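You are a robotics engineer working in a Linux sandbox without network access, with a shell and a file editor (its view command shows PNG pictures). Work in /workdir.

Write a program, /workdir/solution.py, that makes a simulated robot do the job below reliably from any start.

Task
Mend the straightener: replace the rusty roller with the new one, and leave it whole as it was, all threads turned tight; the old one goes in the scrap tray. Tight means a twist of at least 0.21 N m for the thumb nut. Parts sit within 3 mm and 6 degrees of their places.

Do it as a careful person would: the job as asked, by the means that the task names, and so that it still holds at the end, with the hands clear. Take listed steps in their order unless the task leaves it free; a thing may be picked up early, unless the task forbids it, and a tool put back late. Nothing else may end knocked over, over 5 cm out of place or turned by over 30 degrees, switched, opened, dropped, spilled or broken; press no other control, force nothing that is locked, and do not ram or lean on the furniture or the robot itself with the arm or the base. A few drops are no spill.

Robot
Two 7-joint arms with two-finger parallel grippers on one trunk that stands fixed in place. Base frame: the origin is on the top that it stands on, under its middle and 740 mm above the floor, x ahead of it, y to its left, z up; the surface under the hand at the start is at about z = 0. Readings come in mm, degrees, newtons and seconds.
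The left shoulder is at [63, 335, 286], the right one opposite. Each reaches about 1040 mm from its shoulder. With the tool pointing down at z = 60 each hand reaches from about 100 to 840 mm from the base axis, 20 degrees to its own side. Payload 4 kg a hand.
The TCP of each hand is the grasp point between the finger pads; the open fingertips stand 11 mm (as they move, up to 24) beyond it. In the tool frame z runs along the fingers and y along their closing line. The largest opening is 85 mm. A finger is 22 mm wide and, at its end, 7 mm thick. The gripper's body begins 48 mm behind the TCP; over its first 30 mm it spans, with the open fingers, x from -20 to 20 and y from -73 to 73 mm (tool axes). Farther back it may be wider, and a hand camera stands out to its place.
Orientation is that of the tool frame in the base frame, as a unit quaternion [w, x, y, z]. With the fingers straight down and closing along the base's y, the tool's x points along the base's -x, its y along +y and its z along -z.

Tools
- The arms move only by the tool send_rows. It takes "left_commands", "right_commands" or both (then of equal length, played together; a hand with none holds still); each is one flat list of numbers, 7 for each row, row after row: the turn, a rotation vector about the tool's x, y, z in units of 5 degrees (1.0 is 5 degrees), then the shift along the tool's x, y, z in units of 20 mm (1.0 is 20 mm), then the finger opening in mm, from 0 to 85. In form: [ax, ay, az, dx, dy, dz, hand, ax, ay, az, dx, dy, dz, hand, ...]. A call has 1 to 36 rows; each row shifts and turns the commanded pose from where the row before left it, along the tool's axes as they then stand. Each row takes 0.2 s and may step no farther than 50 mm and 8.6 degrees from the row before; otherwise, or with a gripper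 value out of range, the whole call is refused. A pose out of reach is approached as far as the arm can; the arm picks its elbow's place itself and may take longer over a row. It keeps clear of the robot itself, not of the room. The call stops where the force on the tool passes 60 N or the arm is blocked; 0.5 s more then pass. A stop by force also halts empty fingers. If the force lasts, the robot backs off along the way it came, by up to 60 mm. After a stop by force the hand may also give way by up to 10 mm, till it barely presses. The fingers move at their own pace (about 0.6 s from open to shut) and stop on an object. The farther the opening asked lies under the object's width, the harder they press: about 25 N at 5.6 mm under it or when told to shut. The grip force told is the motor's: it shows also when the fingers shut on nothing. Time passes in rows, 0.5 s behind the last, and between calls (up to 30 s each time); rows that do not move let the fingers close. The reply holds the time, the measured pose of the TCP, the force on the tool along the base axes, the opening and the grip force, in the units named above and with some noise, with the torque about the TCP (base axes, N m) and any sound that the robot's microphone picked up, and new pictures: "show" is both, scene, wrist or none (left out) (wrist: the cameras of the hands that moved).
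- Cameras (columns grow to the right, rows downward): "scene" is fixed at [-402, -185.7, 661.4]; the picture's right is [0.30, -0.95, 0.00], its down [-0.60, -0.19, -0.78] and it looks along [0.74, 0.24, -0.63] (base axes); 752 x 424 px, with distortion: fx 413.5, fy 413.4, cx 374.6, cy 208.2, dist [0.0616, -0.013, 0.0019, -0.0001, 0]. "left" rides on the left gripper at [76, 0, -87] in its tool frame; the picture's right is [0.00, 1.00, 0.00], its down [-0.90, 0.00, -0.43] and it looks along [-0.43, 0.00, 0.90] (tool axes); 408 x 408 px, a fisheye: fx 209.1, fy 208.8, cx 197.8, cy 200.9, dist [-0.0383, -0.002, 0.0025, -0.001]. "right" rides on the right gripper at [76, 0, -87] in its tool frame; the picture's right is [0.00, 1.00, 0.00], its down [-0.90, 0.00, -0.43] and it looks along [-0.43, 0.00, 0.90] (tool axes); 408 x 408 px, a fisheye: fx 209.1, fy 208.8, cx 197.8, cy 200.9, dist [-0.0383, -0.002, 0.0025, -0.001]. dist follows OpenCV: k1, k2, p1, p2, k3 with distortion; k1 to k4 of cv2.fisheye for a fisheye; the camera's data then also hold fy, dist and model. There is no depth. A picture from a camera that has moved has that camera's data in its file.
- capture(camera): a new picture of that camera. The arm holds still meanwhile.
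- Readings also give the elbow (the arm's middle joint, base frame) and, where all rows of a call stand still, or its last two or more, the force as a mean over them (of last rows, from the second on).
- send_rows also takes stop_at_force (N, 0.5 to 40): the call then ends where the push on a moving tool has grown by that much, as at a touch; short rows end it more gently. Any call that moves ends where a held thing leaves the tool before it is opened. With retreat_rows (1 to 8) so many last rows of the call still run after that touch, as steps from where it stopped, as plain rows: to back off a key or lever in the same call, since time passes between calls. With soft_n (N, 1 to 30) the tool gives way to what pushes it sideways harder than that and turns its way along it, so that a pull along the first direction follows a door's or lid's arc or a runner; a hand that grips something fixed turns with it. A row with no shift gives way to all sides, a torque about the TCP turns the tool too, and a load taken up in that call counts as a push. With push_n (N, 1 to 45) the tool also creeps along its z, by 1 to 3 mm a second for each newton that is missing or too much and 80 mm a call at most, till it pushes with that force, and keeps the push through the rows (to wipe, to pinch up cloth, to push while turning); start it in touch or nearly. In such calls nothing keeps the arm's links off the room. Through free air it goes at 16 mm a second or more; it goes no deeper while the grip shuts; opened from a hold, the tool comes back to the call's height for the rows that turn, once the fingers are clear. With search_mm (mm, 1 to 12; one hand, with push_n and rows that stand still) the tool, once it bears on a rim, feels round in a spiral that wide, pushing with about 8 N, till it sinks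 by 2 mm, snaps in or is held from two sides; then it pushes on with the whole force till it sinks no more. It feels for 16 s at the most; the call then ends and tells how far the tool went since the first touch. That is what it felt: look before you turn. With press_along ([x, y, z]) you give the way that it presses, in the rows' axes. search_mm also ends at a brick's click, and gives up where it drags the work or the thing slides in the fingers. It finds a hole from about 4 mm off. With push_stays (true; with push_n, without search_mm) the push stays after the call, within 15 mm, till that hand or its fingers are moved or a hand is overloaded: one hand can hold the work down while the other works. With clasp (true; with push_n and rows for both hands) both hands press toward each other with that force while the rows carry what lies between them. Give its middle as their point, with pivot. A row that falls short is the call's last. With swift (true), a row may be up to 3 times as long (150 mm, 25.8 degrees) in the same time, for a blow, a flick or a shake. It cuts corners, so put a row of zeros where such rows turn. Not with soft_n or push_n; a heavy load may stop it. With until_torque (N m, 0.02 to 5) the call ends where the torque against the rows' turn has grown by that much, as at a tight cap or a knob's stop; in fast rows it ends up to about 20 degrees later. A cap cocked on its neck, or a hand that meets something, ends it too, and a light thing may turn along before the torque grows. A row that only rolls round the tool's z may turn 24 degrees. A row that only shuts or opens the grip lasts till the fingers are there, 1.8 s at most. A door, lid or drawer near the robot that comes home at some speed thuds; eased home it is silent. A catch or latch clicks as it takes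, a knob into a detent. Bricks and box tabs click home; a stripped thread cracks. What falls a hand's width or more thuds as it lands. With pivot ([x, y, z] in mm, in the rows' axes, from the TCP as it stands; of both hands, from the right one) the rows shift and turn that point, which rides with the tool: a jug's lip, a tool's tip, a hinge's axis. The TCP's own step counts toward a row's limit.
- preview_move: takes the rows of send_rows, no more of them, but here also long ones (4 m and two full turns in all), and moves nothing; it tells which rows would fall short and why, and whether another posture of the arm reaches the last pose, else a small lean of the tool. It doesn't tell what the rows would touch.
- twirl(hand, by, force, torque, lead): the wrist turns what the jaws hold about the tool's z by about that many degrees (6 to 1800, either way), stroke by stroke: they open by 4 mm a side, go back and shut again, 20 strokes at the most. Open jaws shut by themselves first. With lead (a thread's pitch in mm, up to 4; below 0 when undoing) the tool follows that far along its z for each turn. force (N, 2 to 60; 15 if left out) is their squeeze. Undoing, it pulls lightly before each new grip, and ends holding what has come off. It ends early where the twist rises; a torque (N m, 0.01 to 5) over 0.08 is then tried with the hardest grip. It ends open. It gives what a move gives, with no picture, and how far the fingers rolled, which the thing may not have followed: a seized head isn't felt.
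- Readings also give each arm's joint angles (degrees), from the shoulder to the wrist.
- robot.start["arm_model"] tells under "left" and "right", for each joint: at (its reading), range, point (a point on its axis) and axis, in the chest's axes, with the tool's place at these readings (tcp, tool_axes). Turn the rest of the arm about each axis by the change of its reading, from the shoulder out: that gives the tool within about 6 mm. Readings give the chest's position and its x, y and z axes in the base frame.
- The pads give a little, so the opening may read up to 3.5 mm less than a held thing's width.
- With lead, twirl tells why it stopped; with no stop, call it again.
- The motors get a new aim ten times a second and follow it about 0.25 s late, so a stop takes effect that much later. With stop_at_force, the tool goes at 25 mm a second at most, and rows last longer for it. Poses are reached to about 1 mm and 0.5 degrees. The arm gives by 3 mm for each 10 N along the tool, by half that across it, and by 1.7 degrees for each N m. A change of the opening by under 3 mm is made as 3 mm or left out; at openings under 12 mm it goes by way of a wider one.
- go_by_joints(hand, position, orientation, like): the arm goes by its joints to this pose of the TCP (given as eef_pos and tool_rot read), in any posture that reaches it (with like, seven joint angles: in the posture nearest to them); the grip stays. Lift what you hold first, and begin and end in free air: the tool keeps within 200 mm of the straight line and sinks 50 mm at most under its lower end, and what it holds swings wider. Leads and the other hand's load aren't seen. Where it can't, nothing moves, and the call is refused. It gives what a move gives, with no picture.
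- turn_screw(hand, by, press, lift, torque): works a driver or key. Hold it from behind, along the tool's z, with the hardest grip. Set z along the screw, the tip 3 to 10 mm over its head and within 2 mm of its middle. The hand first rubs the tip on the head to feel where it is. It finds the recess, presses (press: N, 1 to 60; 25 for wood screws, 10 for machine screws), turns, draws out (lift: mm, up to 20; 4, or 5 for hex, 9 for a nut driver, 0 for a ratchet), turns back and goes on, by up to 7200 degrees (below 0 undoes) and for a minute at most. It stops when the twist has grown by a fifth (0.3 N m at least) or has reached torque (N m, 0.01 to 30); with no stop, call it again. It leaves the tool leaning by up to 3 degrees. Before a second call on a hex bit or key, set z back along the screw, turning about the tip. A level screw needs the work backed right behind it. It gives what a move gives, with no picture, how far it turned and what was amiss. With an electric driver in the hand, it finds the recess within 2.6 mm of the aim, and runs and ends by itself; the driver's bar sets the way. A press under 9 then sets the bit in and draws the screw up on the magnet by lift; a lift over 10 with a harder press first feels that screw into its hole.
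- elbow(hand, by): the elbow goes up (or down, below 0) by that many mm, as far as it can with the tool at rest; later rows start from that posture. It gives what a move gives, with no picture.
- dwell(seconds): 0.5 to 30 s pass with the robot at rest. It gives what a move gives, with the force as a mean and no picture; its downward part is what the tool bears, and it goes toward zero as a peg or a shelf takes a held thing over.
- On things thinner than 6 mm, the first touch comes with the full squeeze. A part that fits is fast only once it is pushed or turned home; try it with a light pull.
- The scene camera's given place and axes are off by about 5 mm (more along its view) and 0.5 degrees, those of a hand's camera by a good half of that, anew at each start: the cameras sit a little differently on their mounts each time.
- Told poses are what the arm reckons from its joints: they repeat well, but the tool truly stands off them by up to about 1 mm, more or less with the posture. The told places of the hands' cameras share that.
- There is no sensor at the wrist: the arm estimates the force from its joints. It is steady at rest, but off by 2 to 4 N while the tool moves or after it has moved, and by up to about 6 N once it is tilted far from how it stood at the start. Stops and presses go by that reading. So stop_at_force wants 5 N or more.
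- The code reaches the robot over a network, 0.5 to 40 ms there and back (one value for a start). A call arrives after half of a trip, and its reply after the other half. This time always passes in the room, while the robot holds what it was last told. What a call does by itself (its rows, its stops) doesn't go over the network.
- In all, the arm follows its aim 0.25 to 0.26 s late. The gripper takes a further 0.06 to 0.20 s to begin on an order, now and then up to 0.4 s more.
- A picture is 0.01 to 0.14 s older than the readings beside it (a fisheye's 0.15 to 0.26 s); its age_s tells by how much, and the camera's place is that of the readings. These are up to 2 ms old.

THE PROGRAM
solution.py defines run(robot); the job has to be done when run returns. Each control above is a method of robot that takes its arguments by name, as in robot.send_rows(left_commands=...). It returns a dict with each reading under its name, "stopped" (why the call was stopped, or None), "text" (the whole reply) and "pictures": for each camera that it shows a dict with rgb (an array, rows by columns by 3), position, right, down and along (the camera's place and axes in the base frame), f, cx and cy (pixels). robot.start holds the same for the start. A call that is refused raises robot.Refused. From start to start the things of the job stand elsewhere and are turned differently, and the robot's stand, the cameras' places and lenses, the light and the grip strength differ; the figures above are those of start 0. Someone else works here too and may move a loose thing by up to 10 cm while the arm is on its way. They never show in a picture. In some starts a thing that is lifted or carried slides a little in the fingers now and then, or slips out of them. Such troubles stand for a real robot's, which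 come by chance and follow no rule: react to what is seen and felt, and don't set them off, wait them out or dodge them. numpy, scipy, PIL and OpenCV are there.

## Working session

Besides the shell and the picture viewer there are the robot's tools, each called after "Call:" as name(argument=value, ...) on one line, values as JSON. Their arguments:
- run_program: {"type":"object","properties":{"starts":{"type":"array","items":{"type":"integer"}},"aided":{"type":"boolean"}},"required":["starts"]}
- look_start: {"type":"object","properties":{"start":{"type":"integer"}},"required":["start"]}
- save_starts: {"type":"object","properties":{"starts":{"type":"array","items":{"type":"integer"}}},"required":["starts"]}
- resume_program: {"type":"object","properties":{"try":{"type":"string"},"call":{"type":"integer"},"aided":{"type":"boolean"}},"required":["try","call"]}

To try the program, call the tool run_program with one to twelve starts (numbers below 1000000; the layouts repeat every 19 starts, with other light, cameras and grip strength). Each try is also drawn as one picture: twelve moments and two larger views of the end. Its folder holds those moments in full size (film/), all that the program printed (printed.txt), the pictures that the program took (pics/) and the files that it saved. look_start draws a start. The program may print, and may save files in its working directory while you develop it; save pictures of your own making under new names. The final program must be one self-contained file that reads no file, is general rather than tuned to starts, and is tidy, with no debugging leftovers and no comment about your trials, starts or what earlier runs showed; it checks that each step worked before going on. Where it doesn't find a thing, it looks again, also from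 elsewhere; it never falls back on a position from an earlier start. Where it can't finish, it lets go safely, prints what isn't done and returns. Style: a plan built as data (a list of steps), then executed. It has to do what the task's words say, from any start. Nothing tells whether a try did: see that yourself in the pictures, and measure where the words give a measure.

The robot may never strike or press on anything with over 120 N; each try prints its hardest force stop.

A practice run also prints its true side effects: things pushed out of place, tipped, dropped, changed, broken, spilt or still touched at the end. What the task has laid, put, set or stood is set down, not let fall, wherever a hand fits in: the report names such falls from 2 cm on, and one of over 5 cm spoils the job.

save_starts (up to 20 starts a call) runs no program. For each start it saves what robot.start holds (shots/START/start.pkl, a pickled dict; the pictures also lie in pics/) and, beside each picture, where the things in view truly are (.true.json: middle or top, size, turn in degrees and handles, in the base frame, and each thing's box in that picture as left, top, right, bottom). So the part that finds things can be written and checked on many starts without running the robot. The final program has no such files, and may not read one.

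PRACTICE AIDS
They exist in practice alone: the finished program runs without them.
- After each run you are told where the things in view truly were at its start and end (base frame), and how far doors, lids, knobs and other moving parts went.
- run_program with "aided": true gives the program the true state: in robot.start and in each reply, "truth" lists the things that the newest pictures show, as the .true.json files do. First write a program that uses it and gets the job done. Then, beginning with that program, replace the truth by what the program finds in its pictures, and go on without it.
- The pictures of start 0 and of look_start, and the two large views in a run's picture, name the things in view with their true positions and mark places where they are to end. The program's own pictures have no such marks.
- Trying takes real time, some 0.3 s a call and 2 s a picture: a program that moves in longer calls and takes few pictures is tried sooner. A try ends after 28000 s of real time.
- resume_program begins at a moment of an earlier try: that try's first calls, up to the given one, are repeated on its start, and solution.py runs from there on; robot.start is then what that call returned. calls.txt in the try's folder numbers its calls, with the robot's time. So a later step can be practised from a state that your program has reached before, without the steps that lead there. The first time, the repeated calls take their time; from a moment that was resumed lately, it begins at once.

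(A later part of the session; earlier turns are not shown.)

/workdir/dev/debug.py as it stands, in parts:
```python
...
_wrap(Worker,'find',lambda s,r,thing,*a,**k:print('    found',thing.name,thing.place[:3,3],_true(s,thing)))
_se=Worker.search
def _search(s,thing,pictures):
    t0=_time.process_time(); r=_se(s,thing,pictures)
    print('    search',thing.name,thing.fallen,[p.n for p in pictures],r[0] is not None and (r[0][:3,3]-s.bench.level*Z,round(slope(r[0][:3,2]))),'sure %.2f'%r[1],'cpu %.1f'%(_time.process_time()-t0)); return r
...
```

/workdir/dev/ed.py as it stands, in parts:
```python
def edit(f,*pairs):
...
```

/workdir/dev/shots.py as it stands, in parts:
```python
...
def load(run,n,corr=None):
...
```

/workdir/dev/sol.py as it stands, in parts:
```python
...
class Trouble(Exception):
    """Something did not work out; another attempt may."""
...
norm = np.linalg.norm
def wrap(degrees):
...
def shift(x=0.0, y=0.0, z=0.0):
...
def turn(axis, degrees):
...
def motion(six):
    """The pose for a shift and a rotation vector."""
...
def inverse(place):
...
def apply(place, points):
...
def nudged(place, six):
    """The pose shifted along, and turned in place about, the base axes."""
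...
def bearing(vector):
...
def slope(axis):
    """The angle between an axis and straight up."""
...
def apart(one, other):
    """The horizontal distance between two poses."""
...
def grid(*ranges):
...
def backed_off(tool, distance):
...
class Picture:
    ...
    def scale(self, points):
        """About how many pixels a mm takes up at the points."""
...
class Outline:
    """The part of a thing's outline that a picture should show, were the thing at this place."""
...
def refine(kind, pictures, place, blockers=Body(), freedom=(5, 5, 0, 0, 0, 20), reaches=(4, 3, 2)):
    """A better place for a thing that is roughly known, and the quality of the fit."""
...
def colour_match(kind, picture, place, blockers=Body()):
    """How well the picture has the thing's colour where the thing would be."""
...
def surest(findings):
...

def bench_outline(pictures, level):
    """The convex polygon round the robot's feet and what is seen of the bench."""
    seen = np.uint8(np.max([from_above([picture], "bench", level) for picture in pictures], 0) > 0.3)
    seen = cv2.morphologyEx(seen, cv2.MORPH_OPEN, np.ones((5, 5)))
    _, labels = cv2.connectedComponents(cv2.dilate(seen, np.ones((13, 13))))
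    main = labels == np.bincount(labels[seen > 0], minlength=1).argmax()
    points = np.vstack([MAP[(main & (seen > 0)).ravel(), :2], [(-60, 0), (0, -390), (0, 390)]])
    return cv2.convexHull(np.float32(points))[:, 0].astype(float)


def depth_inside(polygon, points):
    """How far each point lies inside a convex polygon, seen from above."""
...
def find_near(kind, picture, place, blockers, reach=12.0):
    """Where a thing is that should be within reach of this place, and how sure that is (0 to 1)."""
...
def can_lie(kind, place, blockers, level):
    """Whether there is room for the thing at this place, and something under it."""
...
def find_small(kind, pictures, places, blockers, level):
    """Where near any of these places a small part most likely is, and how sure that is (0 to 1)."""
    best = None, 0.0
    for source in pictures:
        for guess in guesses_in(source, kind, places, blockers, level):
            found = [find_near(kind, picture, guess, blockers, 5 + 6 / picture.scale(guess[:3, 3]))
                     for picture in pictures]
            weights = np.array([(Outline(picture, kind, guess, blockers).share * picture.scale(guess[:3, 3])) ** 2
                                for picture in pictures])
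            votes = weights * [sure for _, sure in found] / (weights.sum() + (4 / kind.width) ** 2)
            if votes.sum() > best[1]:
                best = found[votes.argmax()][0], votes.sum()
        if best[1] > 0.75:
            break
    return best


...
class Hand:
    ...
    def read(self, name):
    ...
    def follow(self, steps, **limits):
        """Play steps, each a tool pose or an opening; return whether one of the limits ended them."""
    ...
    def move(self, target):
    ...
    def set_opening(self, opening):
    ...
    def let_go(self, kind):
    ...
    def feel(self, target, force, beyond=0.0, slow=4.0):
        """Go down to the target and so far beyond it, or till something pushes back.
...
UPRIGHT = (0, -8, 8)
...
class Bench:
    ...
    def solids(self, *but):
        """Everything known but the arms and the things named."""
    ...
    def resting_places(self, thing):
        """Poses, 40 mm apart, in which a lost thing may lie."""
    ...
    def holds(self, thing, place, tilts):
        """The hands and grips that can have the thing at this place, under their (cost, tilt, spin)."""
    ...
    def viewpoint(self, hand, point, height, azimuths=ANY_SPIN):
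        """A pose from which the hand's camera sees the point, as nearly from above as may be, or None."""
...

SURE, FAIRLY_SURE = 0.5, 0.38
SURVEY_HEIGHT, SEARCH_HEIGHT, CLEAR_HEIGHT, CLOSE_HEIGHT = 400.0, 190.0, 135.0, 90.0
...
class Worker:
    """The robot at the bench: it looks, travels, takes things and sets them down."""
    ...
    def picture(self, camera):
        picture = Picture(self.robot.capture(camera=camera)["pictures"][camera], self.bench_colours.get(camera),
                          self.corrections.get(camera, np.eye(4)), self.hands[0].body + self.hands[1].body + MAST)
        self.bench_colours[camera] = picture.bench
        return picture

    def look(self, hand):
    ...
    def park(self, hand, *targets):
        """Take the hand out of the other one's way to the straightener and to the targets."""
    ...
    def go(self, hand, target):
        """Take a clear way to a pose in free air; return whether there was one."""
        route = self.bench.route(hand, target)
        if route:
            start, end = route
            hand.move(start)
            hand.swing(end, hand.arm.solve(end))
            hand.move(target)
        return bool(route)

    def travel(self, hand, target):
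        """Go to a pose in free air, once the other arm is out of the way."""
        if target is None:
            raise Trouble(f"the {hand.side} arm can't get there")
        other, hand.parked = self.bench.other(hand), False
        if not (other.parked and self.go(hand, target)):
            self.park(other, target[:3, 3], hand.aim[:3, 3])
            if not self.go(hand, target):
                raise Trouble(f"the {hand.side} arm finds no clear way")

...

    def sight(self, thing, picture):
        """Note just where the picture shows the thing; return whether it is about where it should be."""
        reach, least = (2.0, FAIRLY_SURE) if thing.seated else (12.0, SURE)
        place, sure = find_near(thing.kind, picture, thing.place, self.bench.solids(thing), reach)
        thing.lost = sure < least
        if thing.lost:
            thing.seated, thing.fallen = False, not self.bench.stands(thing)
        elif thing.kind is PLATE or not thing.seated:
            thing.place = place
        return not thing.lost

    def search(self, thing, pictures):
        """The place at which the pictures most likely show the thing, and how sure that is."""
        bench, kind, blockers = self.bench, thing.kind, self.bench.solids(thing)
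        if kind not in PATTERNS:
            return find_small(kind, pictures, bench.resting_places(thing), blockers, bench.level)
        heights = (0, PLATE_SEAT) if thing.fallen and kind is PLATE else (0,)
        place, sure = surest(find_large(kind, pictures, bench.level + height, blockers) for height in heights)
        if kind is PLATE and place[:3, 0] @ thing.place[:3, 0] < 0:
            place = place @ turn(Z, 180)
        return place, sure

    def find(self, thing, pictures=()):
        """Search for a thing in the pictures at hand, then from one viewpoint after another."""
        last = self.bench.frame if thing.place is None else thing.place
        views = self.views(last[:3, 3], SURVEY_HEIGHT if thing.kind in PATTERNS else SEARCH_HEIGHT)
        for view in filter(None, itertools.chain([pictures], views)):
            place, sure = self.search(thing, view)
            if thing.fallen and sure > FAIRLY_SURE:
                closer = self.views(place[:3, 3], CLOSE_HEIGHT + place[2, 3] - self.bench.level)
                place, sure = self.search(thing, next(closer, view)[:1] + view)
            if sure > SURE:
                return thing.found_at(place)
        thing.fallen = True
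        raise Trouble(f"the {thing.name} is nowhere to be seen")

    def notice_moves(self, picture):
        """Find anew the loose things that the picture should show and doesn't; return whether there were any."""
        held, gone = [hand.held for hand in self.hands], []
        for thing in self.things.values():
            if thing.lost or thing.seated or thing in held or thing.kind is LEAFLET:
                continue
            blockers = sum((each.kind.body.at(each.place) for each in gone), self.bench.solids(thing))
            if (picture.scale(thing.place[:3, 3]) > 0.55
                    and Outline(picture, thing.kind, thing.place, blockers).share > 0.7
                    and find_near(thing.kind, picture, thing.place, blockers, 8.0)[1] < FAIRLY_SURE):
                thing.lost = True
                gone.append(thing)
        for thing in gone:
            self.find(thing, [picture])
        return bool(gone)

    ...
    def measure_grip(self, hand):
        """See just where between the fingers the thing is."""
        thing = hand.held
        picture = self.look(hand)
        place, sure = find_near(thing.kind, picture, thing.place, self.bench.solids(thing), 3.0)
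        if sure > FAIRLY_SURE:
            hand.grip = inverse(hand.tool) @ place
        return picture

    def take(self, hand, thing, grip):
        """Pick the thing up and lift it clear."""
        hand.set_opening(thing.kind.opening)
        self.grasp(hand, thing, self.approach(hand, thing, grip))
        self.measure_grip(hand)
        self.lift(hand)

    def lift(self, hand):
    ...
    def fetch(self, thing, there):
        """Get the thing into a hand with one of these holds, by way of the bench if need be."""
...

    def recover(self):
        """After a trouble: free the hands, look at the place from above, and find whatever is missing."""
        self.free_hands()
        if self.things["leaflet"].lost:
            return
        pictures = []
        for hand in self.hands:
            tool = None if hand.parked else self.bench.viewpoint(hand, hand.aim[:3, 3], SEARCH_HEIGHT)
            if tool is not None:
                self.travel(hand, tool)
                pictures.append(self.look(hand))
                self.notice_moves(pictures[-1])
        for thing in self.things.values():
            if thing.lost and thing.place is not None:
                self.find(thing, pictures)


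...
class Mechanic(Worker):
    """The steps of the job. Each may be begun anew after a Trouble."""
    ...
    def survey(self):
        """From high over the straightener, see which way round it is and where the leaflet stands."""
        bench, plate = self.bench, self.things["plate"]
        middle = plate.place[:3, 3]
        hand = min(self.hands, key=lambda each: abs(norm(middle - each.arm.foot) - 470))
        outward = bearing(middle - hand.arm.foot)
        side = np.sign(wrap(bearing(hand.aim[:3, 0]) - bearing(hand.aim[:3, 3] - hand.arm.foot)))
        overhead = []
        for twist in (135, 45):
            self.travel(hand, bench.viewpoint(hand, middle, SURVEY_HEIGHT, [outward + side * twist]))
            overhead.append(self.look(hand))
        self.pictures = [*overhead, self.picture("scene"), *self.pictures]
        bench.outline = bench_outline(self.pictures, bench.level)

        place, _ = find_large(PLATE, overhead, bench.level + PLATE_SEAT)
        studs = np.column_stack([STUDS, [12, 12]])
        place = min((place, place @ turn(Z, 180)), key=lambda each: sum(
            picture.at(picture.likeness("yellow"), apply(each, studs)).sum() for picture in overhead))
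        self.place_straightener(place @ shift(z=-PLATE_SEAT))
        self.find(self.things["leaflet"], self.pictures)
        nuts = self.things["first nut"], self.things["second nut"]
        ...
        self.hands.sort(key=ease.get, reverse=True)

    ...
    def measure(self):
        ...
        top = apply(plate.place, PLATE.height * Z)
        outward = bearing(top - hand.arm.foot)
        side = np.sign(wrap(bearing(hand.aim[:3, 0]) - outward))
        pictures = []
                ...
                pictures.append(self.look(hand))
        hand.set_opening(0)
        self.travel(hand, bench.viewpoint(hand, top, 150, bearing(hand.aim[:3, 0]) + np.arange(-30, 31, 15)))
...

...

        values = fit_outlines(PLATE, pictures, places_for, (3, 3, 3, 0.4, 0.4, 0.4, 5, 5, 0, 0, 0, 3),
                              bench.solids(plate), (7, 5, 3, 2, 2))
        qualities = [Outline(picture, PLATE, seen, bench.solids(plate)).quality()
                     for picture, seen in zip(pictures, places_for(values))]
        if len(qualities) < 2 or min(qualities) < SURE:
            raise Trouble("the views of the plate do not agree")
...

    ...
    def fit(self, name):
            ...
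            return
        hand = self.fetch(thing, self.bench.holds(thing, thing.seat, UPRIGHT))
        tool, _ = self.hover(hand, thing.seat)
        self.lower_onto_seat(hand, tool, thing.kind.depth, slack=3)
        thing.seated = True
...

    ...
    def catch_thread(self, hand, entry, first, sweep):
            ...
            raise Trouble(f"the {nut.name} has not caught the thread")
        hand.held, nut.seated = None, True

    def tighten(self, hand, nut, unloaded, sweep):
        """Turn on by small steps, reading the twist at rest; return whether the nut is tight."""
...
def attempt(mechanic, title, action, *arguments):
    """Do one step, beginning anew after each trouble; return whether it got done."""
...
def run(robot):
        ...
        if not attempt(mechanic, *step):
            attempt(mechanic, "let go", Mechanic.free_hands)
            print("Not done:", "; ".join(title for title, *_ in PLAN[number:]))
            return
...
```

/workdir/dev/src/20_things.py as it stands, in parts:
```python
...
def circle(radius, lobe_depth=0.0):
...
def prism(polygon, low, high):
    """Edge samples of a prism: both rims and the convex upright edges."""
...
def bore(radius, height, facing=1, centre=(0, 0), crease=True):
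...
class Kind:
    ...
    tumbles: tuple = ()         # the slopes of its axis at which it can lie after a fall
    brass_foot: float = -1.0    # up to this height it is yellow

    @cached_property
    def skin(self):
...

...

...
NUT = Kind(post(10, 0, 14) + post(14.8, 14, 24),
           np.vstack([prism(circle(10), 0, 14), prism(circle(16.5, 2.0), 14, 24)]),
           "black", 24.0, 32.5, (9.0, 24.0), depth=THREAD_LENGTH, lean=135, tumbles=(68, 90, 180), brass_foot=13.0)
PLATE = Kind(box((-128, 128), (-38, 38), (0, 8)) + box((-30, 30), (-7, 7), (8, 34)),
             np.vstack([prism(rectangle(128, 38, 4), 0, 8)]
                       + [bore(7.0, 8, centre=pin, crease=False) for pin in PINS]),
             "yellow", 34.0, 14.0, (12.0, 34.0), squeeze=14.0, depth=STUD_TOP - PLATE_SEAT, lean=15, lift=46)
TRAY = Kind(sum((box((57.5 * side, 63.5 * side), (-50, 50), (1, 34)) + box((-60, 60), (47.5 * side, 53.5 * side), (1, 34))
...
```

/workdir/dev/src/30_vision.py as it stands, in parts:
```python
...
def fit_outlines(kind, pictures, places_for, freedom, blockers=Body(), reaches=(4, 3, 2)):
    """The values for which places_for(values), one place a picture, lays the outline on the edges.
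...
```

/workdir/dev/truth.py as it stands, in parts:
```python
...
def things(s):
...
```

View /workdir/dev/v.png

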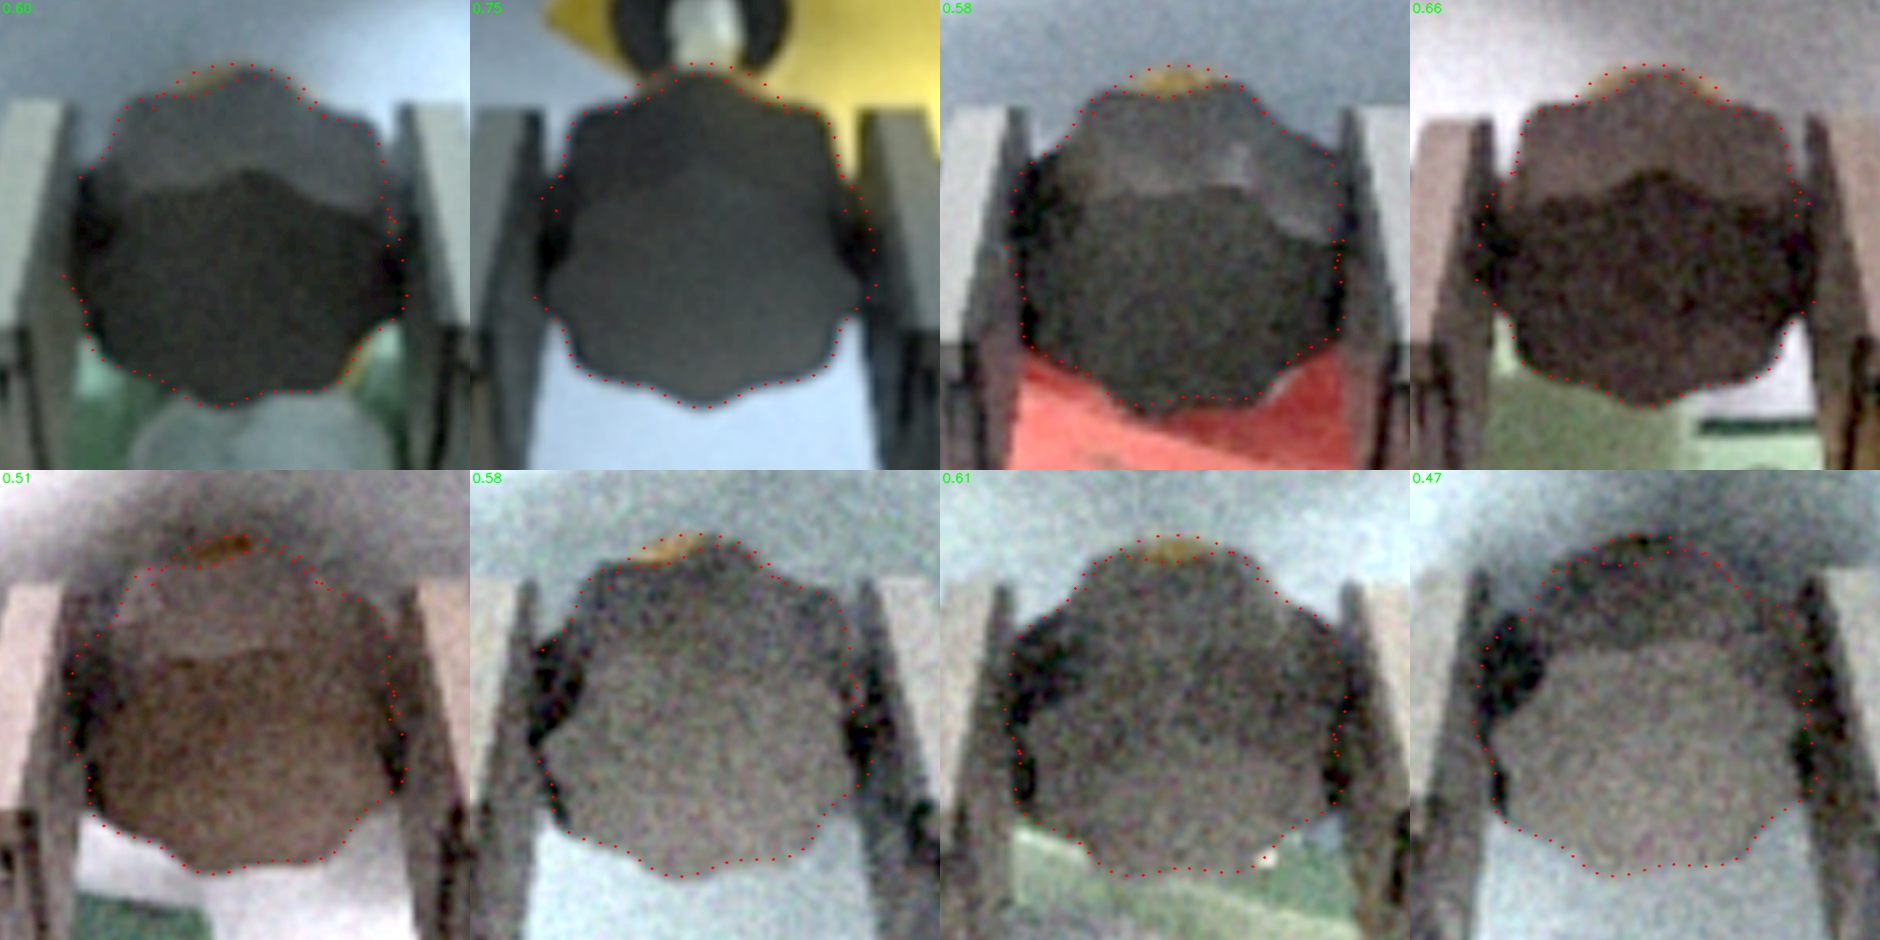

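```bash
cd /workdir/dev && cat > e.py <<'E'
from ed import edit
edit('20_things.py',('np.vstack([prism(circle(10), 0, 14), prism(circle(16.5, 2.0), 14, 24)])','np.vstack([prism(circle(10), 0, 14), prism(circle(16.5, 2.0), 14, 24), bore(4.2, 0, -1)])'))
edit('40_finding.py',
('''            found = [find_near(kind, picture, guess, blockers, 5 + 6''','            if votes.sum() > best[1]','''            scales = np.array([picture.scale(guess[:3, 3]) for picture in pictures])
            slacks = 4 + 5 / scales
            found = [find_near(kind, picture, guess, blockers, slack) for picture, slack in zip(pictures, slacks)]
            sures, strays = np.transpose([(sure, apart(place, guess)) for place, sure in found])
            weights = (scales * [Outline(picture, kind, guess, blockers).share for picture in pictures]) ** 2
            votes = weights * sures / (1 + (strays / slacks) ** 6) / (weights.sum() + (4 / kind.width) ** 2)
'''),
('''def bench_outline''','''def find_askew(kind, pictures, place, blockers):
    """How a thing lies that may lean on something at about this place, and how sure that is (0 to 1)."""
    reaches = (12, 9, 6, 4, 3, 2) if kind is PLATE else (5, 4, 3, 2)
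    return surest(refine(kind, pictures, shift(z=rise) @ place, blockers, (8, 8, 15, 20, 20, 20), reaches)
                  for rise in np.array([-1, 0, 1, 2]) * kind.height / 2)


def bench_outline'''))
edit('70_job.py',
('SURE, FAIRLY_SURE = 0.5, 0.38','QUITE_SURE, SURE, FAIRLY_SURE = 0.65, 0.5, 0.38'),
('    def travel(self','    def sight(self','''    def reach(self, hand, target):
        """Go to a pose in free air, once the other arm is out of the way; return whether there was a way."""
        if target is None:
            return False
        other = self.bench.other(hand)
        if other.parked and self.go(hand, target):
            return True
        self.park(other, target[:3, 3], hand.aim[:3, 3])
        return self.go(hand, target)

    def travel(self, hand, target):
        if not self.reach(hand, target):
            raise Trouble(f"the {hand.side} arm finds no clear way")

    def nearest_hand(self, point):
        return min(self.hands, key=lambda hand: abs(norm(point - hand.arm.foot) - 480) + 200 * hand.parked)

    def views(self, point, height):
        """Go to one viewpoint after another, first over the point, and yield the pictures taken there."""
        cells = grid(np.arange(-150, 900, 280), np.arange(-700, 701, 280), [0])
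        cells = cells[depth_inside(self.bench.outline, cells) > 0]
        for over in [point, *sorted(cells, key=lambda cell: norm(cell - point))]:
            hand = self.nearest_hand(over)
            if self.reach(hand, self.bench.viewpoint(hand, over, height)):
                yield [self.look(hand), self.picture("scene")]

    def look_round(self, hand, stops, height):
        """Pictures from over each stop's point, the camera turned by its twist from the arm's outward line."""
        side = np.copysign(1, wrap(bearing(hand.aim[:3, 0]) - bearing(hand.aim[:3, 3] - hand.arm.foot)))
        pictures = []
        for point, twist in stops:
            azimuths = bearing(point - hand.arm.foot) + side * twist + np.array([-15, 0, 15])
            if self.reach(hand, self.bench.viewpoint(hand, point, height, azimuths)):
                pictures.append(self.look(hand))
        return pictures

'''),
('''            hand.move(start)
''','''            hand.parked = False
            hand.move(start)
'''),
('''        reach, least = (2.0''','        if thing.lost:','''        place, sure = find_near(thing.kind, picture, thing.place, self.bench.solids(thing), 2 if thing.seated else 12)
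        thing.lost = sure < (QUITE_SURE if thing.kind is PLATE else FAIRLY_SURE if thing.seated else SURE)
'''),
('''    def search(self, thing, pictures):''','''    def search(self, thing, pictures, near=None):'''),
('''            return find_small(kind, pictures, bench.resting_places(thing), blockers, bench.level)
''','''            places = [place for place in bench.resting_places(thing) if near is None or apart(place, near) < 60]
            return find_small(kind, pictures, places, blockers, bench.level)
'''),
('''    def find(self''','''    def examine(self, thing, place):
        """Look closely from two sides at what may be the thing; return how it lies and how sure that is."""
        point, height = place[:3, 3], CLOSE_HEIGHT + place[2, 3] - self.bench.level + thing.kind.height
        pictures = self.look_round(self.nearest_hand(point), [(point, 90), (point, -90)], height)
        if not pictures:
            return place, 0.0
        found, sure = self.search(thing, pictures, place)
        if thing.fallen and len(pictures) > 1 and sure > 0:
            askew, quality = find_askew(thing.kind, pictures, found, self.bench.solids(thing))
            if quality > sure + 0.15 and can_lie(thing.kind, askew, self.bench.solids(thing), self.bench.level):
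                return askew, quality * colour_match(thing.kind, pictures[0], askew, self.bench.solids(thing))
        return found, sure

    def find(self'''),
('''            if thing.fallen and sure > FAIRLY_SURE:''','            if sure > SURE','''            if thing.kind.width and sure > FAIRLY_SURE and (thing.fallen or sure < QUITE_SURE):
                place, sure = self.examine(thing, place)
'''),
('''        """See just where between the fingers the thing is."""''','        return picture','''        """See just where between the fingers the thing is, even if it has slid down in them."""
        thing, picture = hand.held, self.look(hand)
        blockers = self.bench.solids(thing)
        place, sure = find_near(thing.kind, picture, thing.place, blockers, 3.0)
        if sure < FAIRLY_SURE or apart(place, thing.place) > 1.5:
            lower, quality = surest(refine(thing.kind, [picture], shift(z=-slide) @ thing.place, blockers,
                                           (0.1, 0.1, 5, 0, 0, 5)) for slide in range(0, 24, 3))
            if quality > sure - 0.05:
                place, sure = lower, quality
        if sure > FAIRLY_SURE:
            hand.grip, thing.place = inverse(hand.tool) @ place, place
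'''),
('''    def recover(self):''','''    def give_up(self):
        """Lower whatever is still held till it touches, and let go."""
        for hand in self.hands:
            if hand.held:
                kind = hand.held.kind
                hand.feel(shift(z=self.bench.level - hand.held.place[2, 3]) @ hand.aim, force=7, beyond=12)
                hand.held = None
                hand.let_go(kind)

    def recover(self):'''),
('''            tool = None if hand.parked''','                pictures.append','''            if not hand.parked and self.reach(hand, self.bench.viewpoint(hand, hand.aim[:3, 3], SEARCH_HEIGHT)):
'''),
('''        hand = min(self.hands, key=lambda each: abs(norm(middle''','        self.pictures = [*overhead','''        hand = self.nearest_hand(middle)
        overhead = self.look_round(hand, [(middle, 150), (middle, 60)], SURVEY_HEIGHT)
        if not overhead:
            raise Trouble("no camera gets over the straightener")
'''),
('''        outward = bearing(top - hand.arm.foot)''','        hand.set_opening(0)','''        stops = zip(apply(plate.place, np.outer([60, -60, 60, -60], X)), (130, 50, -50, -130))
        pictures = self.look_round(hand, stops, 150)
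'''),
('''        hand.held, nut.seated = None, True
''','''        hand.held, nut.seated = None, True
        hand.follow([backed_off(hand.aim, -4), NUT.opening])
'''),
('slack=3)','slack=5)'),
('''            attempt(mechanic, "let go", Mechanic.free_hands)
''','''            attempt(mechanic, "free the hands", Mechanic.free_hands)
            attempt(mechanic, "let go", Mechanic.give_up)
'''),
)
edit('/workdir/dev/debug.py',('def _search(s,thing,pictures):','def _search(s,thing,pictures,near=None):'),('_se(s,thing,pictures)','_se(s,thing,pictures,near)'),
("_se=Worker.search","""_fa=find_askew
def find_askew(*a):
    r=_fa(*a); print('    askew',r[0][:3,3],round(slope(r[0][:3,2])),'%.2f'%r[1]); return r
_se=Worker.search"""))
E
python3 e.py; ./build.sh sol.py; ./lg.sh 023_start11 "STEP measure" "STEP find the tray" | grep -v " go \|move<go"; cat > t.py <<'E'
from shots import *
for run in sorted(glob.glob('/workdir/runs/02[23]_start*')):
    run=run.split('/')[-1]
    for f in sorted(glob.glob(f'/workdir/runs/{run}/shot0[1-7]?.pkl')):
        d=pickle.load(open(f,'rb'))
        if d['camera']=='scene' or not d['tag'].startswith('measure_grip'): continue
        tool,gap,held,grip=d['hands'][d['camera']]
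        p=load(run,int(f[-7:-4])); t=p.b.things[held]; bl=p.b.solids(t); x,q=find_near(t.kind,p,t.place,bl,3)
        if q<.38 or apart(x,t.place)>1.5:
            y,r=surest(refine(t.kind,[p],shift(z=-s)@t.place,bl,(0.1,0.1,5,0,0,5)) for s in range(0,24,3))
            print(run,p.n,p.tag[13:35],held,d['camera']==list(d['hands'])[0],tool[:3,:3].T@(x-t.place)[:3,3],'%.2f'%q,tool[:3,:3].T@(y-t.place)[:3,3],'%.2f'%r)
E
python3 t.py
```

```text
STEP measure the straightener
 shot 6 right measure
 shot 7 right measure
 shot 8 right measure
 shot 9 right measure
 #28 50.1 r se set_opening<measure [254.8,162.3,146.1] [0.3,0.1,1.0] 0.06 0.0 
 #30 56.4 r se feel<measure [239.2,103.7,110.0] [0.8,0.5,2.3] 0.07 0.0 : touch"}
 short -3.40
 #31 57.1 r se move<measure [240.0,104.5,140.3] [0.7,0.3,1.1] -0.09 0.0 
While trying to measure the straightener: the views of the plate do not agree
 shot 10 right recover
 shot 11 right measure
 shot 12 right measure
 shot 13 right measure
 shot 14 right measure
 #48 94.9 r se feel<measure [239.1,104.2,109.9] [-0.7,0.9,3.1] -0.03 0.0 : touch"}
 short -3.50
 #49 95.8 r se move<measure [239.3,105.1,140.1] [0.2,1.4,1.3] 0.0 0.0 
 frame [244.16 104.57 -7.5 ] -104.3 err [-0.84 0.57 -0. ] tilt 0/0 [('r',0,200),('r',0,200)]
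STEP find the tray and the new roller
022_start13 32 take<take_off<attempt collar True [-2.8   0.15  0.  ] 0.52 [ 0.01 -0.    0.54] 0.52
022_start13 33 hover<set_down<take_of collar True [ 3.25 -0.44  0.01] 0.77 [-0.   -0.03  4.19] 0.66
022_start3 32 take<take_off<attempt collar True [-3.69 -0.02  0.01] 0.45 [0.02 0.01 9.71] 0.34
022_start3 33 hover<set_down<take_of collar True [ 3.91 -0.1   0.01] 0.73 [0.   0.01 5.71] 0.67
022_start3 79 hover<set_down<free_ha plate True [-2.84 -1.14 -0.02] 0.47 [-0.06  0.01  5.92] 0.73
022_start4 60 take<fetch<fit second washer True [ 0.11 -0.19 -0.  ] 0.37 [-0.   -0.01  0.18] 0.58
022_start5 32 take<take_off<attempt collar True [-3.05 -0.12  0.01] 0.44 [ 0.01 -0.01  0.71] 0.43
022_start5 33 hover<set_down<take_of collar True [ 3.6  -0.04 -0.02] 0.79 [ 0.04 -0.01  5.39] 0.69
022_start6 33 hover<set_down<take_of collar True [-0.54  1.49  0.  ] 0.81 [ 0.    0.03 -0.71] 0.58
022_start6 53 hover<set_down<free_ha plate True [-1.5  -0.44 -0.01] 0.70 [-0.02 -0.02  2.12] 0.66
023_start10 21 hover<set_down<unscrew second nut True [-1.64  0.53  0.  ] 0.57 [ 0.01  0.03 -1.62] 0.62
023_start9 29 hover<set_down<stand_o plate True [-2.26 -2.39  0.  ] 0.58 [ 0.07 -0.11  6.18] 0.97
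023_start9 44 hover<fit<attempt new roller False [2.24 1.87 0.  ] 0.31 [-0.09  0.01 17.29] 0.71
023_start9 45 hover<set_down<free_ha new roller False [1.77 2.06 0.  ] 0.30 [-0.06 -0.01 16.66] 0.61
023_start9 46 hover<set_down<free_ha new roller False [ 1.49  2.04 -0.01] 0.35 [-0.01  0.01 16.76] 0.64
```

```bash
cd /workdir/dev && cat > t.py <<'E'
from shots import *
tiles=[]
for run in sorted(glob.glob('/workdir/runs/02[23]_start*'))+sorted(glob.glob('/workdir/runs/018_start*')):
    run=run.split('/')[-1]
    P=[p for p in (load(run,n) for n in range(6,10)) if p.tag.startswith('measure')]
    b=P[0].b; t=b.things['plate']; lev=load(run,16).b.level
    place=shift(z=lev-b.level)@t.place
    pf=lambda v:[p.camera@inverse(p.told@motion(v[:6]))@nudged(place,v[6:]) for p in P]
    out=[]
    for R in((7,5,3,2,2),(12,9,7,5,3,2,2)):
        v=fit_outlines(PLATE,P,pf,(3,3,3,.4,.4,.4,5,5,0,0,0,3),b.solids(t),R)
        O=[Outline(p,PLATE,s,b.solids(t)) for p,s in zip(P,pf(v))]; out+=[v[[0,1,2,3,4,5,6,7,11]].round(1),round(min(o.quality() for o in O),2)]
    print(run,*out)
E
python3 t.py
```

```text
022_start13 [ 1.4  2.4 -1.2 -0.1  0.2  0.3 -1.2  2.9 -0.4] 0.91 [ 1.4  2.4 -1.2 -0.1  0.2  0.3 -1.2  2.9 -0.4] 0.91
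022_start3 [ 0.6 -0.5 -4.9 -0.2 -0.2 -0.1 -0.3 -0.5  0. ] 0.92 [ 0.6 -0.5 -4.9 -0.2 -0.2 -0.1 -0.3 -0.5  0. ] 0.92
022_start4 [ 0.5  2.4 -4.9 -0.2 -0.3  0.2  2.1 -1.2 -0.3] 0.87 [ 0.5  2.4 -4.8 -0.2 -0.3  0.2  2.  -1.2 -0.3] 0.87
022_start5 [-2.3  2.2 -2.2 -0.4  0.2  0.1  3.1  3.  -0.2] 0.91 [-2.3  2.2 -2.2 -0.4  0.2  0.1  3.1  3.  -0.2] 0.91
022_start6 [ 0.3  1.7 -5.4  0.1  0.4 -0.2  3.6  1.2  0.7] 0.87 [ 0.3  1.7 -5.4  0.1  0.4 -0.2  3.6  1.2  0.7] 0.87
022_start8 [-1.  -0.7  5.4 -0.1 -0.   0.4  0.9 -0.5 -0.4] 0.89 [-1.  -0.7  5.4 -0.1 -0.   0.4  0.9 -0.5 -0.4] 0.89
023_start10 [ 0.4 -1.7  5.6 -0.5  0.1  0.2  2.1  7.3 -0.6] 0.93 [ 0.4 -1.7  5.6 -0.5  0.1  0.2  2.1  7.3 -0.6] 0.93
023_start11 [-3.3  2.1  1.1 -0.1  0.7 -1.1  2.6  0.1  1.2] 0.14 [ 1.2  3.1  2.7 -0.2  0.1 -0.1  4.6 -0.6  0. ] 0.87
023_start9 [ 1.6 -0.7  1.8 -0.3  0.1  0.1  1.1  1.   0. ] 0.91 [ 1.6 -0.7  1.8 -0.3  0.1  0.1  1.1  1.   0. ] 0.91
018_start0 [ 1.3  0.2  0.9 -0.3 -0.3  0.   0.5 -0.1 -0.2] 0.89 [ 1.3  0.2  0.9 -0.3 -0.3  0.   0.5 -0.1 -0.2] 0.89
018_start13 [ 1.4  2.4 -1.5 -0.1  0.3  0.2 -2.   3.7 -0.1] 0.92 [ 1.4  2.4 -1.5 -0.1  0.3  0.2 -2.   3.7 -0.1] 0.92
018_start16 [ 1.8 -0.1 -4.8 -0.1  0.1 -0.5 -2.8  2.2  0.4] 0.88 [ 1.8 -0.1 -4.8 -0.1  0.1 -0.5 -2.8  2.2  0.4] 0.88
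018_start2 [-1.  -3.   0.9 -0.   0.1 -0.4 -1.8 -2.3  0.4] 0.91 [-1.  -3.   0.9 -0.   0.1 -0.4 -1.8 -2.3  0.4] 0.91
018_start3 [ 0.6 -0.4 -4.5 -0.2 -0.1 -0.1 -0.2 -0.9  0. ] 0.91 [ 0.6 -0.4 -4.5 -0.2 -0.1 -0.1 -0.2 -0.9  0. ] 0.91
018_start5 [-2.1  2.5 -2.1 -0.4  0.2 -0.   3.1  2.7 -0.4] 0.89 [-2.1  2.5 -2.1 -0.4  0.2 -0.   3.1  2.7 -0.4] 0.89
```

```bash
cd /workdir/dev && cat > stats.py <<'E'
import re,glob,collections,sys,numpy as np
R=collections.defaultdict(list)
for f in sum((glob.glob(f'/workdir/runs/{a}_start*/log.txt') for a in sys.argv[1:]),[]):
    L=open(f).read().split('\n')
    for i,l in enumerate(L):
        m=re.match(r'\s+(sight|grip) (?:first |second )?([a-z ]+?) (True|False|\[)',l)
        if m and 'near' in L[i-1] and 'shot' in L[i-2]:
            z=l.split('[')[1].split(']')[0].split()[-1]
            R[m[1],m[2],m[1]=='sight' and float(z)>6].append((float(L[i-1].split()[-1]),f.split('/')[-2],L[i-2].split()[1]))
for k,v in sorted(R.items()): v.sort(); print(*k,len(v),'med',v[len(v)//2][0],' '.join('%.2f:%s:%s'%(a,b.replace('_start','s'),c) for a,b,c in v[:4]))
E
python3 stats.py 017 018 022 023
```

```text
grip collar False 62 med 0.69 0.42:022s5:32 0.43:017s1:32 0.44:018s3:32 0.45:022s6:32
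grip new roller False 40 med 0.72 0.30:023s9:45 0.31:023s9:44 0.35:023s9:46 0.51:022s6:41
grip nut False 76 med 0.63 0.22:018s5:21 0.44:022s5:72 0.46:017s1:64 0.47:022s5:66
grip plate False 90 med 0.95 0.47:022s3:79 0.49:022s3:85 0.50:022s3:86 0.51:022s3:80
grip rusty roller False 43 med 0.73 0.39:018s16:36 0.42:018s16:37 0.44:017s7:36 0.46:022s4:36
grip washer False 121 med 0.79 0.30:017s1:56 0.32:022s4:60 0.33:018s0:55 0.51:022s5:58
sight collar False 30 med 0.92 0.83:018s0:34 0.83:022s4:47 0.85:018s2:34 0.86:018s0:43
sight collar True 32 med 0.78 0.65:022s4:50 0.67:017s7:46 0.71:017s1:31 0.72:018s2:31
sight new roller False 24 med 0.79 0.20:022s5:44 0.65:017s1:43 0.70:022s3:39 0.73:018s3:39
sight new roller True 15 med 0.73 0.57:017s7:42 0.62:018s0:42 0.63:022s8:42 0.63:023s9:52
sight nut False 56 med 0.88 0.67:022s5:71 0.68:022s5:13 0.72:023s11:27 0.74:022s5:65
sight plate False 48 med 0.96 0.46:022s3:51 0.71:022s6:50 0.71:022s6:62 0.72:022s3:58
sight plate True 32 med 0.95 0.92:017s7:26 0.92:022s4:26 0.92:022s4:54 0.93:017s7:50
sight rusty roller False 21 med 0.87 0.63:022s5:43 0.69:018s16:38 0.70:022s4:38 0.77:018s3:38
sight rusty roller True 20 med 0.83 0.73:018s16:35 0.75:022s4:35 0.78:017s1:35 0.78:017s7:35
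sight washer False 97 med 0.89 0.07:018s0:58 0.11:018s3:72 0.40:023s9:126 0.40:023s9:64
sight washer True 63 med 0.93 0.82:023s10:28 0.84:018s0:22 0.84:022s4:58 0.86:018s3:22
```

```bash
cd /workdir/dev && cat > e.py <<'E'
from ed import edit
edit('20_things.py',
('''up to this height it is yellow
''','''up to this height it is yellow
    least_fit: float = 0.45     # how well its outline has to fit a picture from close by
'''),
('lean=15, lift=46','lean=15, lift=46, least_fit=0.8'))
edit('70_job.py',
('thing.lost = sure < (QUITE_SURE if thing.kind is PLATE else FAIRLY_SURE if thing.seated else SURE)','thing.lost = sure < thing.kind.least_fit'),
('blockers, 8.0)[1] < FAIRLY_SURE):','blockers, 8.0)[1] < 0.8 * thing.kind.least_fit):'),
('''        if kind is PLATE and place[:3, 0] @ thing.place[:3, 0] < 0:
            place = place @ turn(Z, 180)
''','''        if kind is PLATE:   # Its holes tell which way round it lies; in doubt it lies as it did.
            place = max(place, place @ turn(Z, 180), key=lambda way: (
                refine(kind, pictures[:1], way, blockers)[1] + 0.04 * way[:3, 0] @ thing.place[:3, 0]))
'''),
('''        self.measure_grip(hand)
        self.lift(hand)''','''        self.lift(hand)'''),
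('(7, 5, 3, 2, 2)','(14, 10, 7, 5, 3, 2, 2)'),
('min(qualities) < SURE','min(qualities) < QUITE_SURE'),
('''        hand = self.fetch(thing, self.bench.holds(thing, thing.seat, UPRIGHT))
''','''        holds = self.bench.holds(thing, thing.seat, UPRIGHT)
        hand = self.fetch(thing, {key: hold for key, hold in holds.items() if hold[0] is self.hands[0]} or holds)
'''),
)
E
python3 e.py; sed -i 's/^SEED=1/SEED=2/; s/^P_LIFT=.*/P_LIFT={None:.15,NUT:.6,PLATE:.4}; P_CARRY={None:.4,NUT:.7,PLATE:.3,RUSTY_ROLLER:0,NEW_ROLLER:.7}/' inject.py; ./build.sh sol.py; ./build.sh ../solution.py debug.py inject.py
cat > ev.sh <<'E'
#!/bin/sh
# events
for r in "$@"; do echo "== $r"; awk '/STEP unscrew the first/,0' /workdir/runs/$r/log.txt | grep "DROP\|search \|found \|While\|askew\|Error" | grep -v "slipped" | sed 's/array//; s/  */ /g; s/ ,/,/g; s/While trying to//' | cut -c1-130 | uniq | head -${N:-60}; done
E
chmod +x ev.sh
```

```text
(no output)
```

Call:
run_program(starts=[12,14,15], aided=true)

```text
start 12: the program ran to its end; ended at 3321 s after 677 calls; force stops 0; side effects: st nut1 on the floor; picture: runs/024_start12/film.png
truly, at the start (base frame, mm): roller middle [227.0, 72.0, 30.0], turned -75.0 degrees; roller middle [246.0, 0.0, 30.0], turned -75.0 degrees; roller middle [265.0, -72.0, 30.0], turned -75.0 degrees; roller middle [99.0, -215.0, 10.0], turned -155.0 degrees; roller middle [213.0, -47.0, 30.0], turned -75.0 degrees; bridge plate middle [224.0, -6.0, 71.0], turned -75.0 degrees; black washer middle [175.0, 97.0, 65.0], turned -75.0 degrees; black washer middle [232.0, -120.0, 65.0], turned -75.0 degrees; thumb nut middle [175.0, 97.0, 81.0], turned -75.0 degrees; thumb nut middle [232.0, -120.0, 81.0], turned -75.0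 degrees; rusty roller middle [194.0, 25.0, 30.0], turned -75.0 degrees; scrap top [255.0, 354.0, -1.0], turned -60.0 degrees; leaflet middle [481.0, 52.0, 127.0], turned -79.0 degrees; scrap tray middle [255.0, 354.0, 12.0], turned -60.0 degrees
truly, at the end (base frame, mm): 
DROP first nut [174.68  97.31 120.16]
While trying to unscrew the first nut: the first nut slipped out of the fingers
DROP first washer [174.76  44.95  99.6 ]
While trying to take off the first washer: the first washer slipped out of the fingers
DROP second nut [ 165.36 -105.18   68.76]
While trying to unscrew the second nut: the second nut slipped out of the fingers
While trying to unscrew the second nut: the fingers missed the second nut
While trying to unscrew the second nut: the second nut is nowhere to be seen
While trying to unscrew the second nut: the second nut is nowhere to be seen
DROP second nut [313.72  68.01  46.43]
While trying to unscrew the second nut: the second nut slipped out of the fingers
While trying to unscrew the second nut: no hand can take the second nut
Not done: unscrew the second nut; take off the second washer; take off the plate; find the rusty roller; take off its collar; put 
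cpu 5432.7

start 14: the program ran to its end; ended at 578 s after 157 calls; force stops 0; side effects: none; picture: runs/024_start14/film.png
truly, at the start (base frame, mm): roller middle [409.0, 145.0, 26.0], turned -142.0 degrees; roller middle [351.0, 100.0, 26.0], turned -142.0 degrees; roller middle [293.0, 54.0, 26.0], turned -142.0 degrees; roller middle [197.0, -63.0, 6.0], turned -114.0 degrees; bronze collar middle [353.0, 157.0, 45.0], turned -142.0 degrees; roller middle [295.0, 111.0, 26.0], turned -142.0 degrees; bronze collar middle [295.0, 111.0, 45.0], turned -142.0 degrees; bridge plate middle [337.0, 117.0, 67.0], turned -142.0 degrees; black washer middle [412.0, 203.0, 61.0], turned -142.0 degrees; black washer middle [236.0, 65.0, 61.0], turned -142.0 degrees; thumb nut middle [412.0, 203.0, 78.0], turned -159.0 degrees; thumb nut middle [236.0, 65.0, 77.0], turned -142.0 degrees; rusty roller middle [353.0, 157.0, 26.0], turned -142.0 degrees; scrap top [580.0, 290.0, -5.0], turned -139.0 degrees; leaflet middle [550.0, -42.0, 123.0], turned -139.0 degrees; scrap tray middle [580.0, 290.0, 8.0], turned -139.0 degrees
truly, at the end (base frame, mm): roller middle [197.0, -63.0, 6.0], turned -114.0 degrees; bronze collar middle [353.0, 157.0, 45.0], turned -142.0 degrees; roller middle [295.0, 111.0, 26.0], turned -142.0 degrees; bronze collar middle [295.0, 111.0, 45.0], turned -142.0 degrees; bridge plate middle [338.0, 117.0, 67.0], turned -142.0 degrees; black washer middle [425.0, 64.0, -7.0], turned -96.0 degrees; black washer middle [236.0, 65.0, 61.0], turned -142.0 degrees; thumb nut middle [508.0, 65.0, 4.0], turned 104.0 degrees; thumb nut middle [236.0, 65.0, 85.0], turned -101.0 degrees; rusty roller middle [353.0, 157.0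, 26.0], turned -142.0 degrees; scrap top [580.0, 290.0, -5.0], turned -139.0 degrees; leaflet middle [551.0, -43.0, 123.0], turned -139.0 degrees; scrap tray middle [580.0, 290.0, 8.0], turned -139.0 degrees
DROP first nut [451.24 137.84  94.06]
While trying to unscrew the first nut: the first nut slipped out of the fingers
DROP second nut [234.94  65.    99.74]
While trying to unscrew the second nut: the second nut slipped out of the fingers
While trying to unscrew the second nut: no hand can take the second nut
While trying to unscrew the second nut: no hand can take the second nut
While trying to unscrew the second nut: no hand can take the second nut
While trying to unscrew the second nut: no hand can take the second nut
While trying to unscrew the second nut: no hand can take the second nut
Not done: unscrew the second nut; take off the second washer; take off the plate; find the rusty roller; take off its collar; put 
cpu 197.6

start 15: the program ran to its end; ended at 651 s after 187 calls; force stops 0; side effects: none; picture: runs/024_start15/film.png
truly, at the start (base frame, mm): roller middle [408.0, 228.0, 29.0], turned -143.0 degrees; roller middle [348.0, 184.0, 29.0], turned -143.0 degrees; roller middle [289.0, 140.0, 29.0], turned -143.0 degrees; roller middle [103.0, 92.0, 9.0], turned 153.0 degrees; roller middle [292.0, 197.0, 29.0], turned -143.0 degrees; bridge plate middle [335.0, 201.0, 71.0], turned -143.0 degrees; black washer middle [412.0, 286.0, 64.0], turned -143.0 degrees; black washer middle [232.0, 152.0, 64.0], turned -143.0 degrees; thumb nut middle [412.0, 286.0, 80.0], turned -143.0 degrees; thumb nut middle [232.0, 152.0, 82.0], turned 53.0 degrees; rusty roller middle [352.0, 241.0, 29.0], turned -143.0 degrees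; scrap top [612.0, 426.0, -2.0], turned -139.0 degrees; leaflet middle [476.0, 38.0, 127.0], turned -127.0 degrees
truly, at the end (base frame, mm): roller middle [103.0, 92.0, 9.0], turned 153.0 degrees; roller middle [292.0, 197.0, 29.0], turned -143.0 degrees; bridge plate middle [336.0, 201.0, 71.0], turned -143.0 degrees; black washer middle [429.0, 166.0, -4.0], turned -106.0 degrees; black washer middle [233.0, 152.0, 64.0], turned -143.0 degrees; thumb nut middle [154.0, 356.0, 8.0], turned 178.0 degrees; thumb nut middle [319.0, 275.0, 8.0], turned -8.0 degrees; rusty roller middle [352.0, 241.0, 29.0], turned -143.0 degrees; scrap top [612.0, 426.0, -2.0], turned -139.0 degrees; leaflet middle [476.0, 38.0, 127.0], turned -127.0 degrees; scrap tray middle [612.0, 426.0, 11.0], turned -139.0 degrees
DROP first nut [345.62 217.66 115.91]
While trying to unscrew the first nut: the first nut slipped out of the fingers
DROP first washer [368.86 217.05 111.2 ]
While trying to take off the first washer: the first washer slipped out of the fingers
DROP second nut [232.48 151.73 121.15]
While trying to unscrew the second nut: the second nut slipped out of the fingers
DROP second nut [233.03 151.47 116.08]
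While trying to unscrew the second nut: the second nut slipped out of the fingers
While trying to unscrew the second nut: no hand can take the second nut
While trying to unscrew the second nut: no hand can take the second nut
While trying to unscrew the second nut: no hand can take the second nut
While trying to unscrew the second nut: no hand can take the second nut
Not done: unscrew the second nut; take off the second washer; take off the plate; find the rusty roller; take off its collar; put 
cpu 141.1
```

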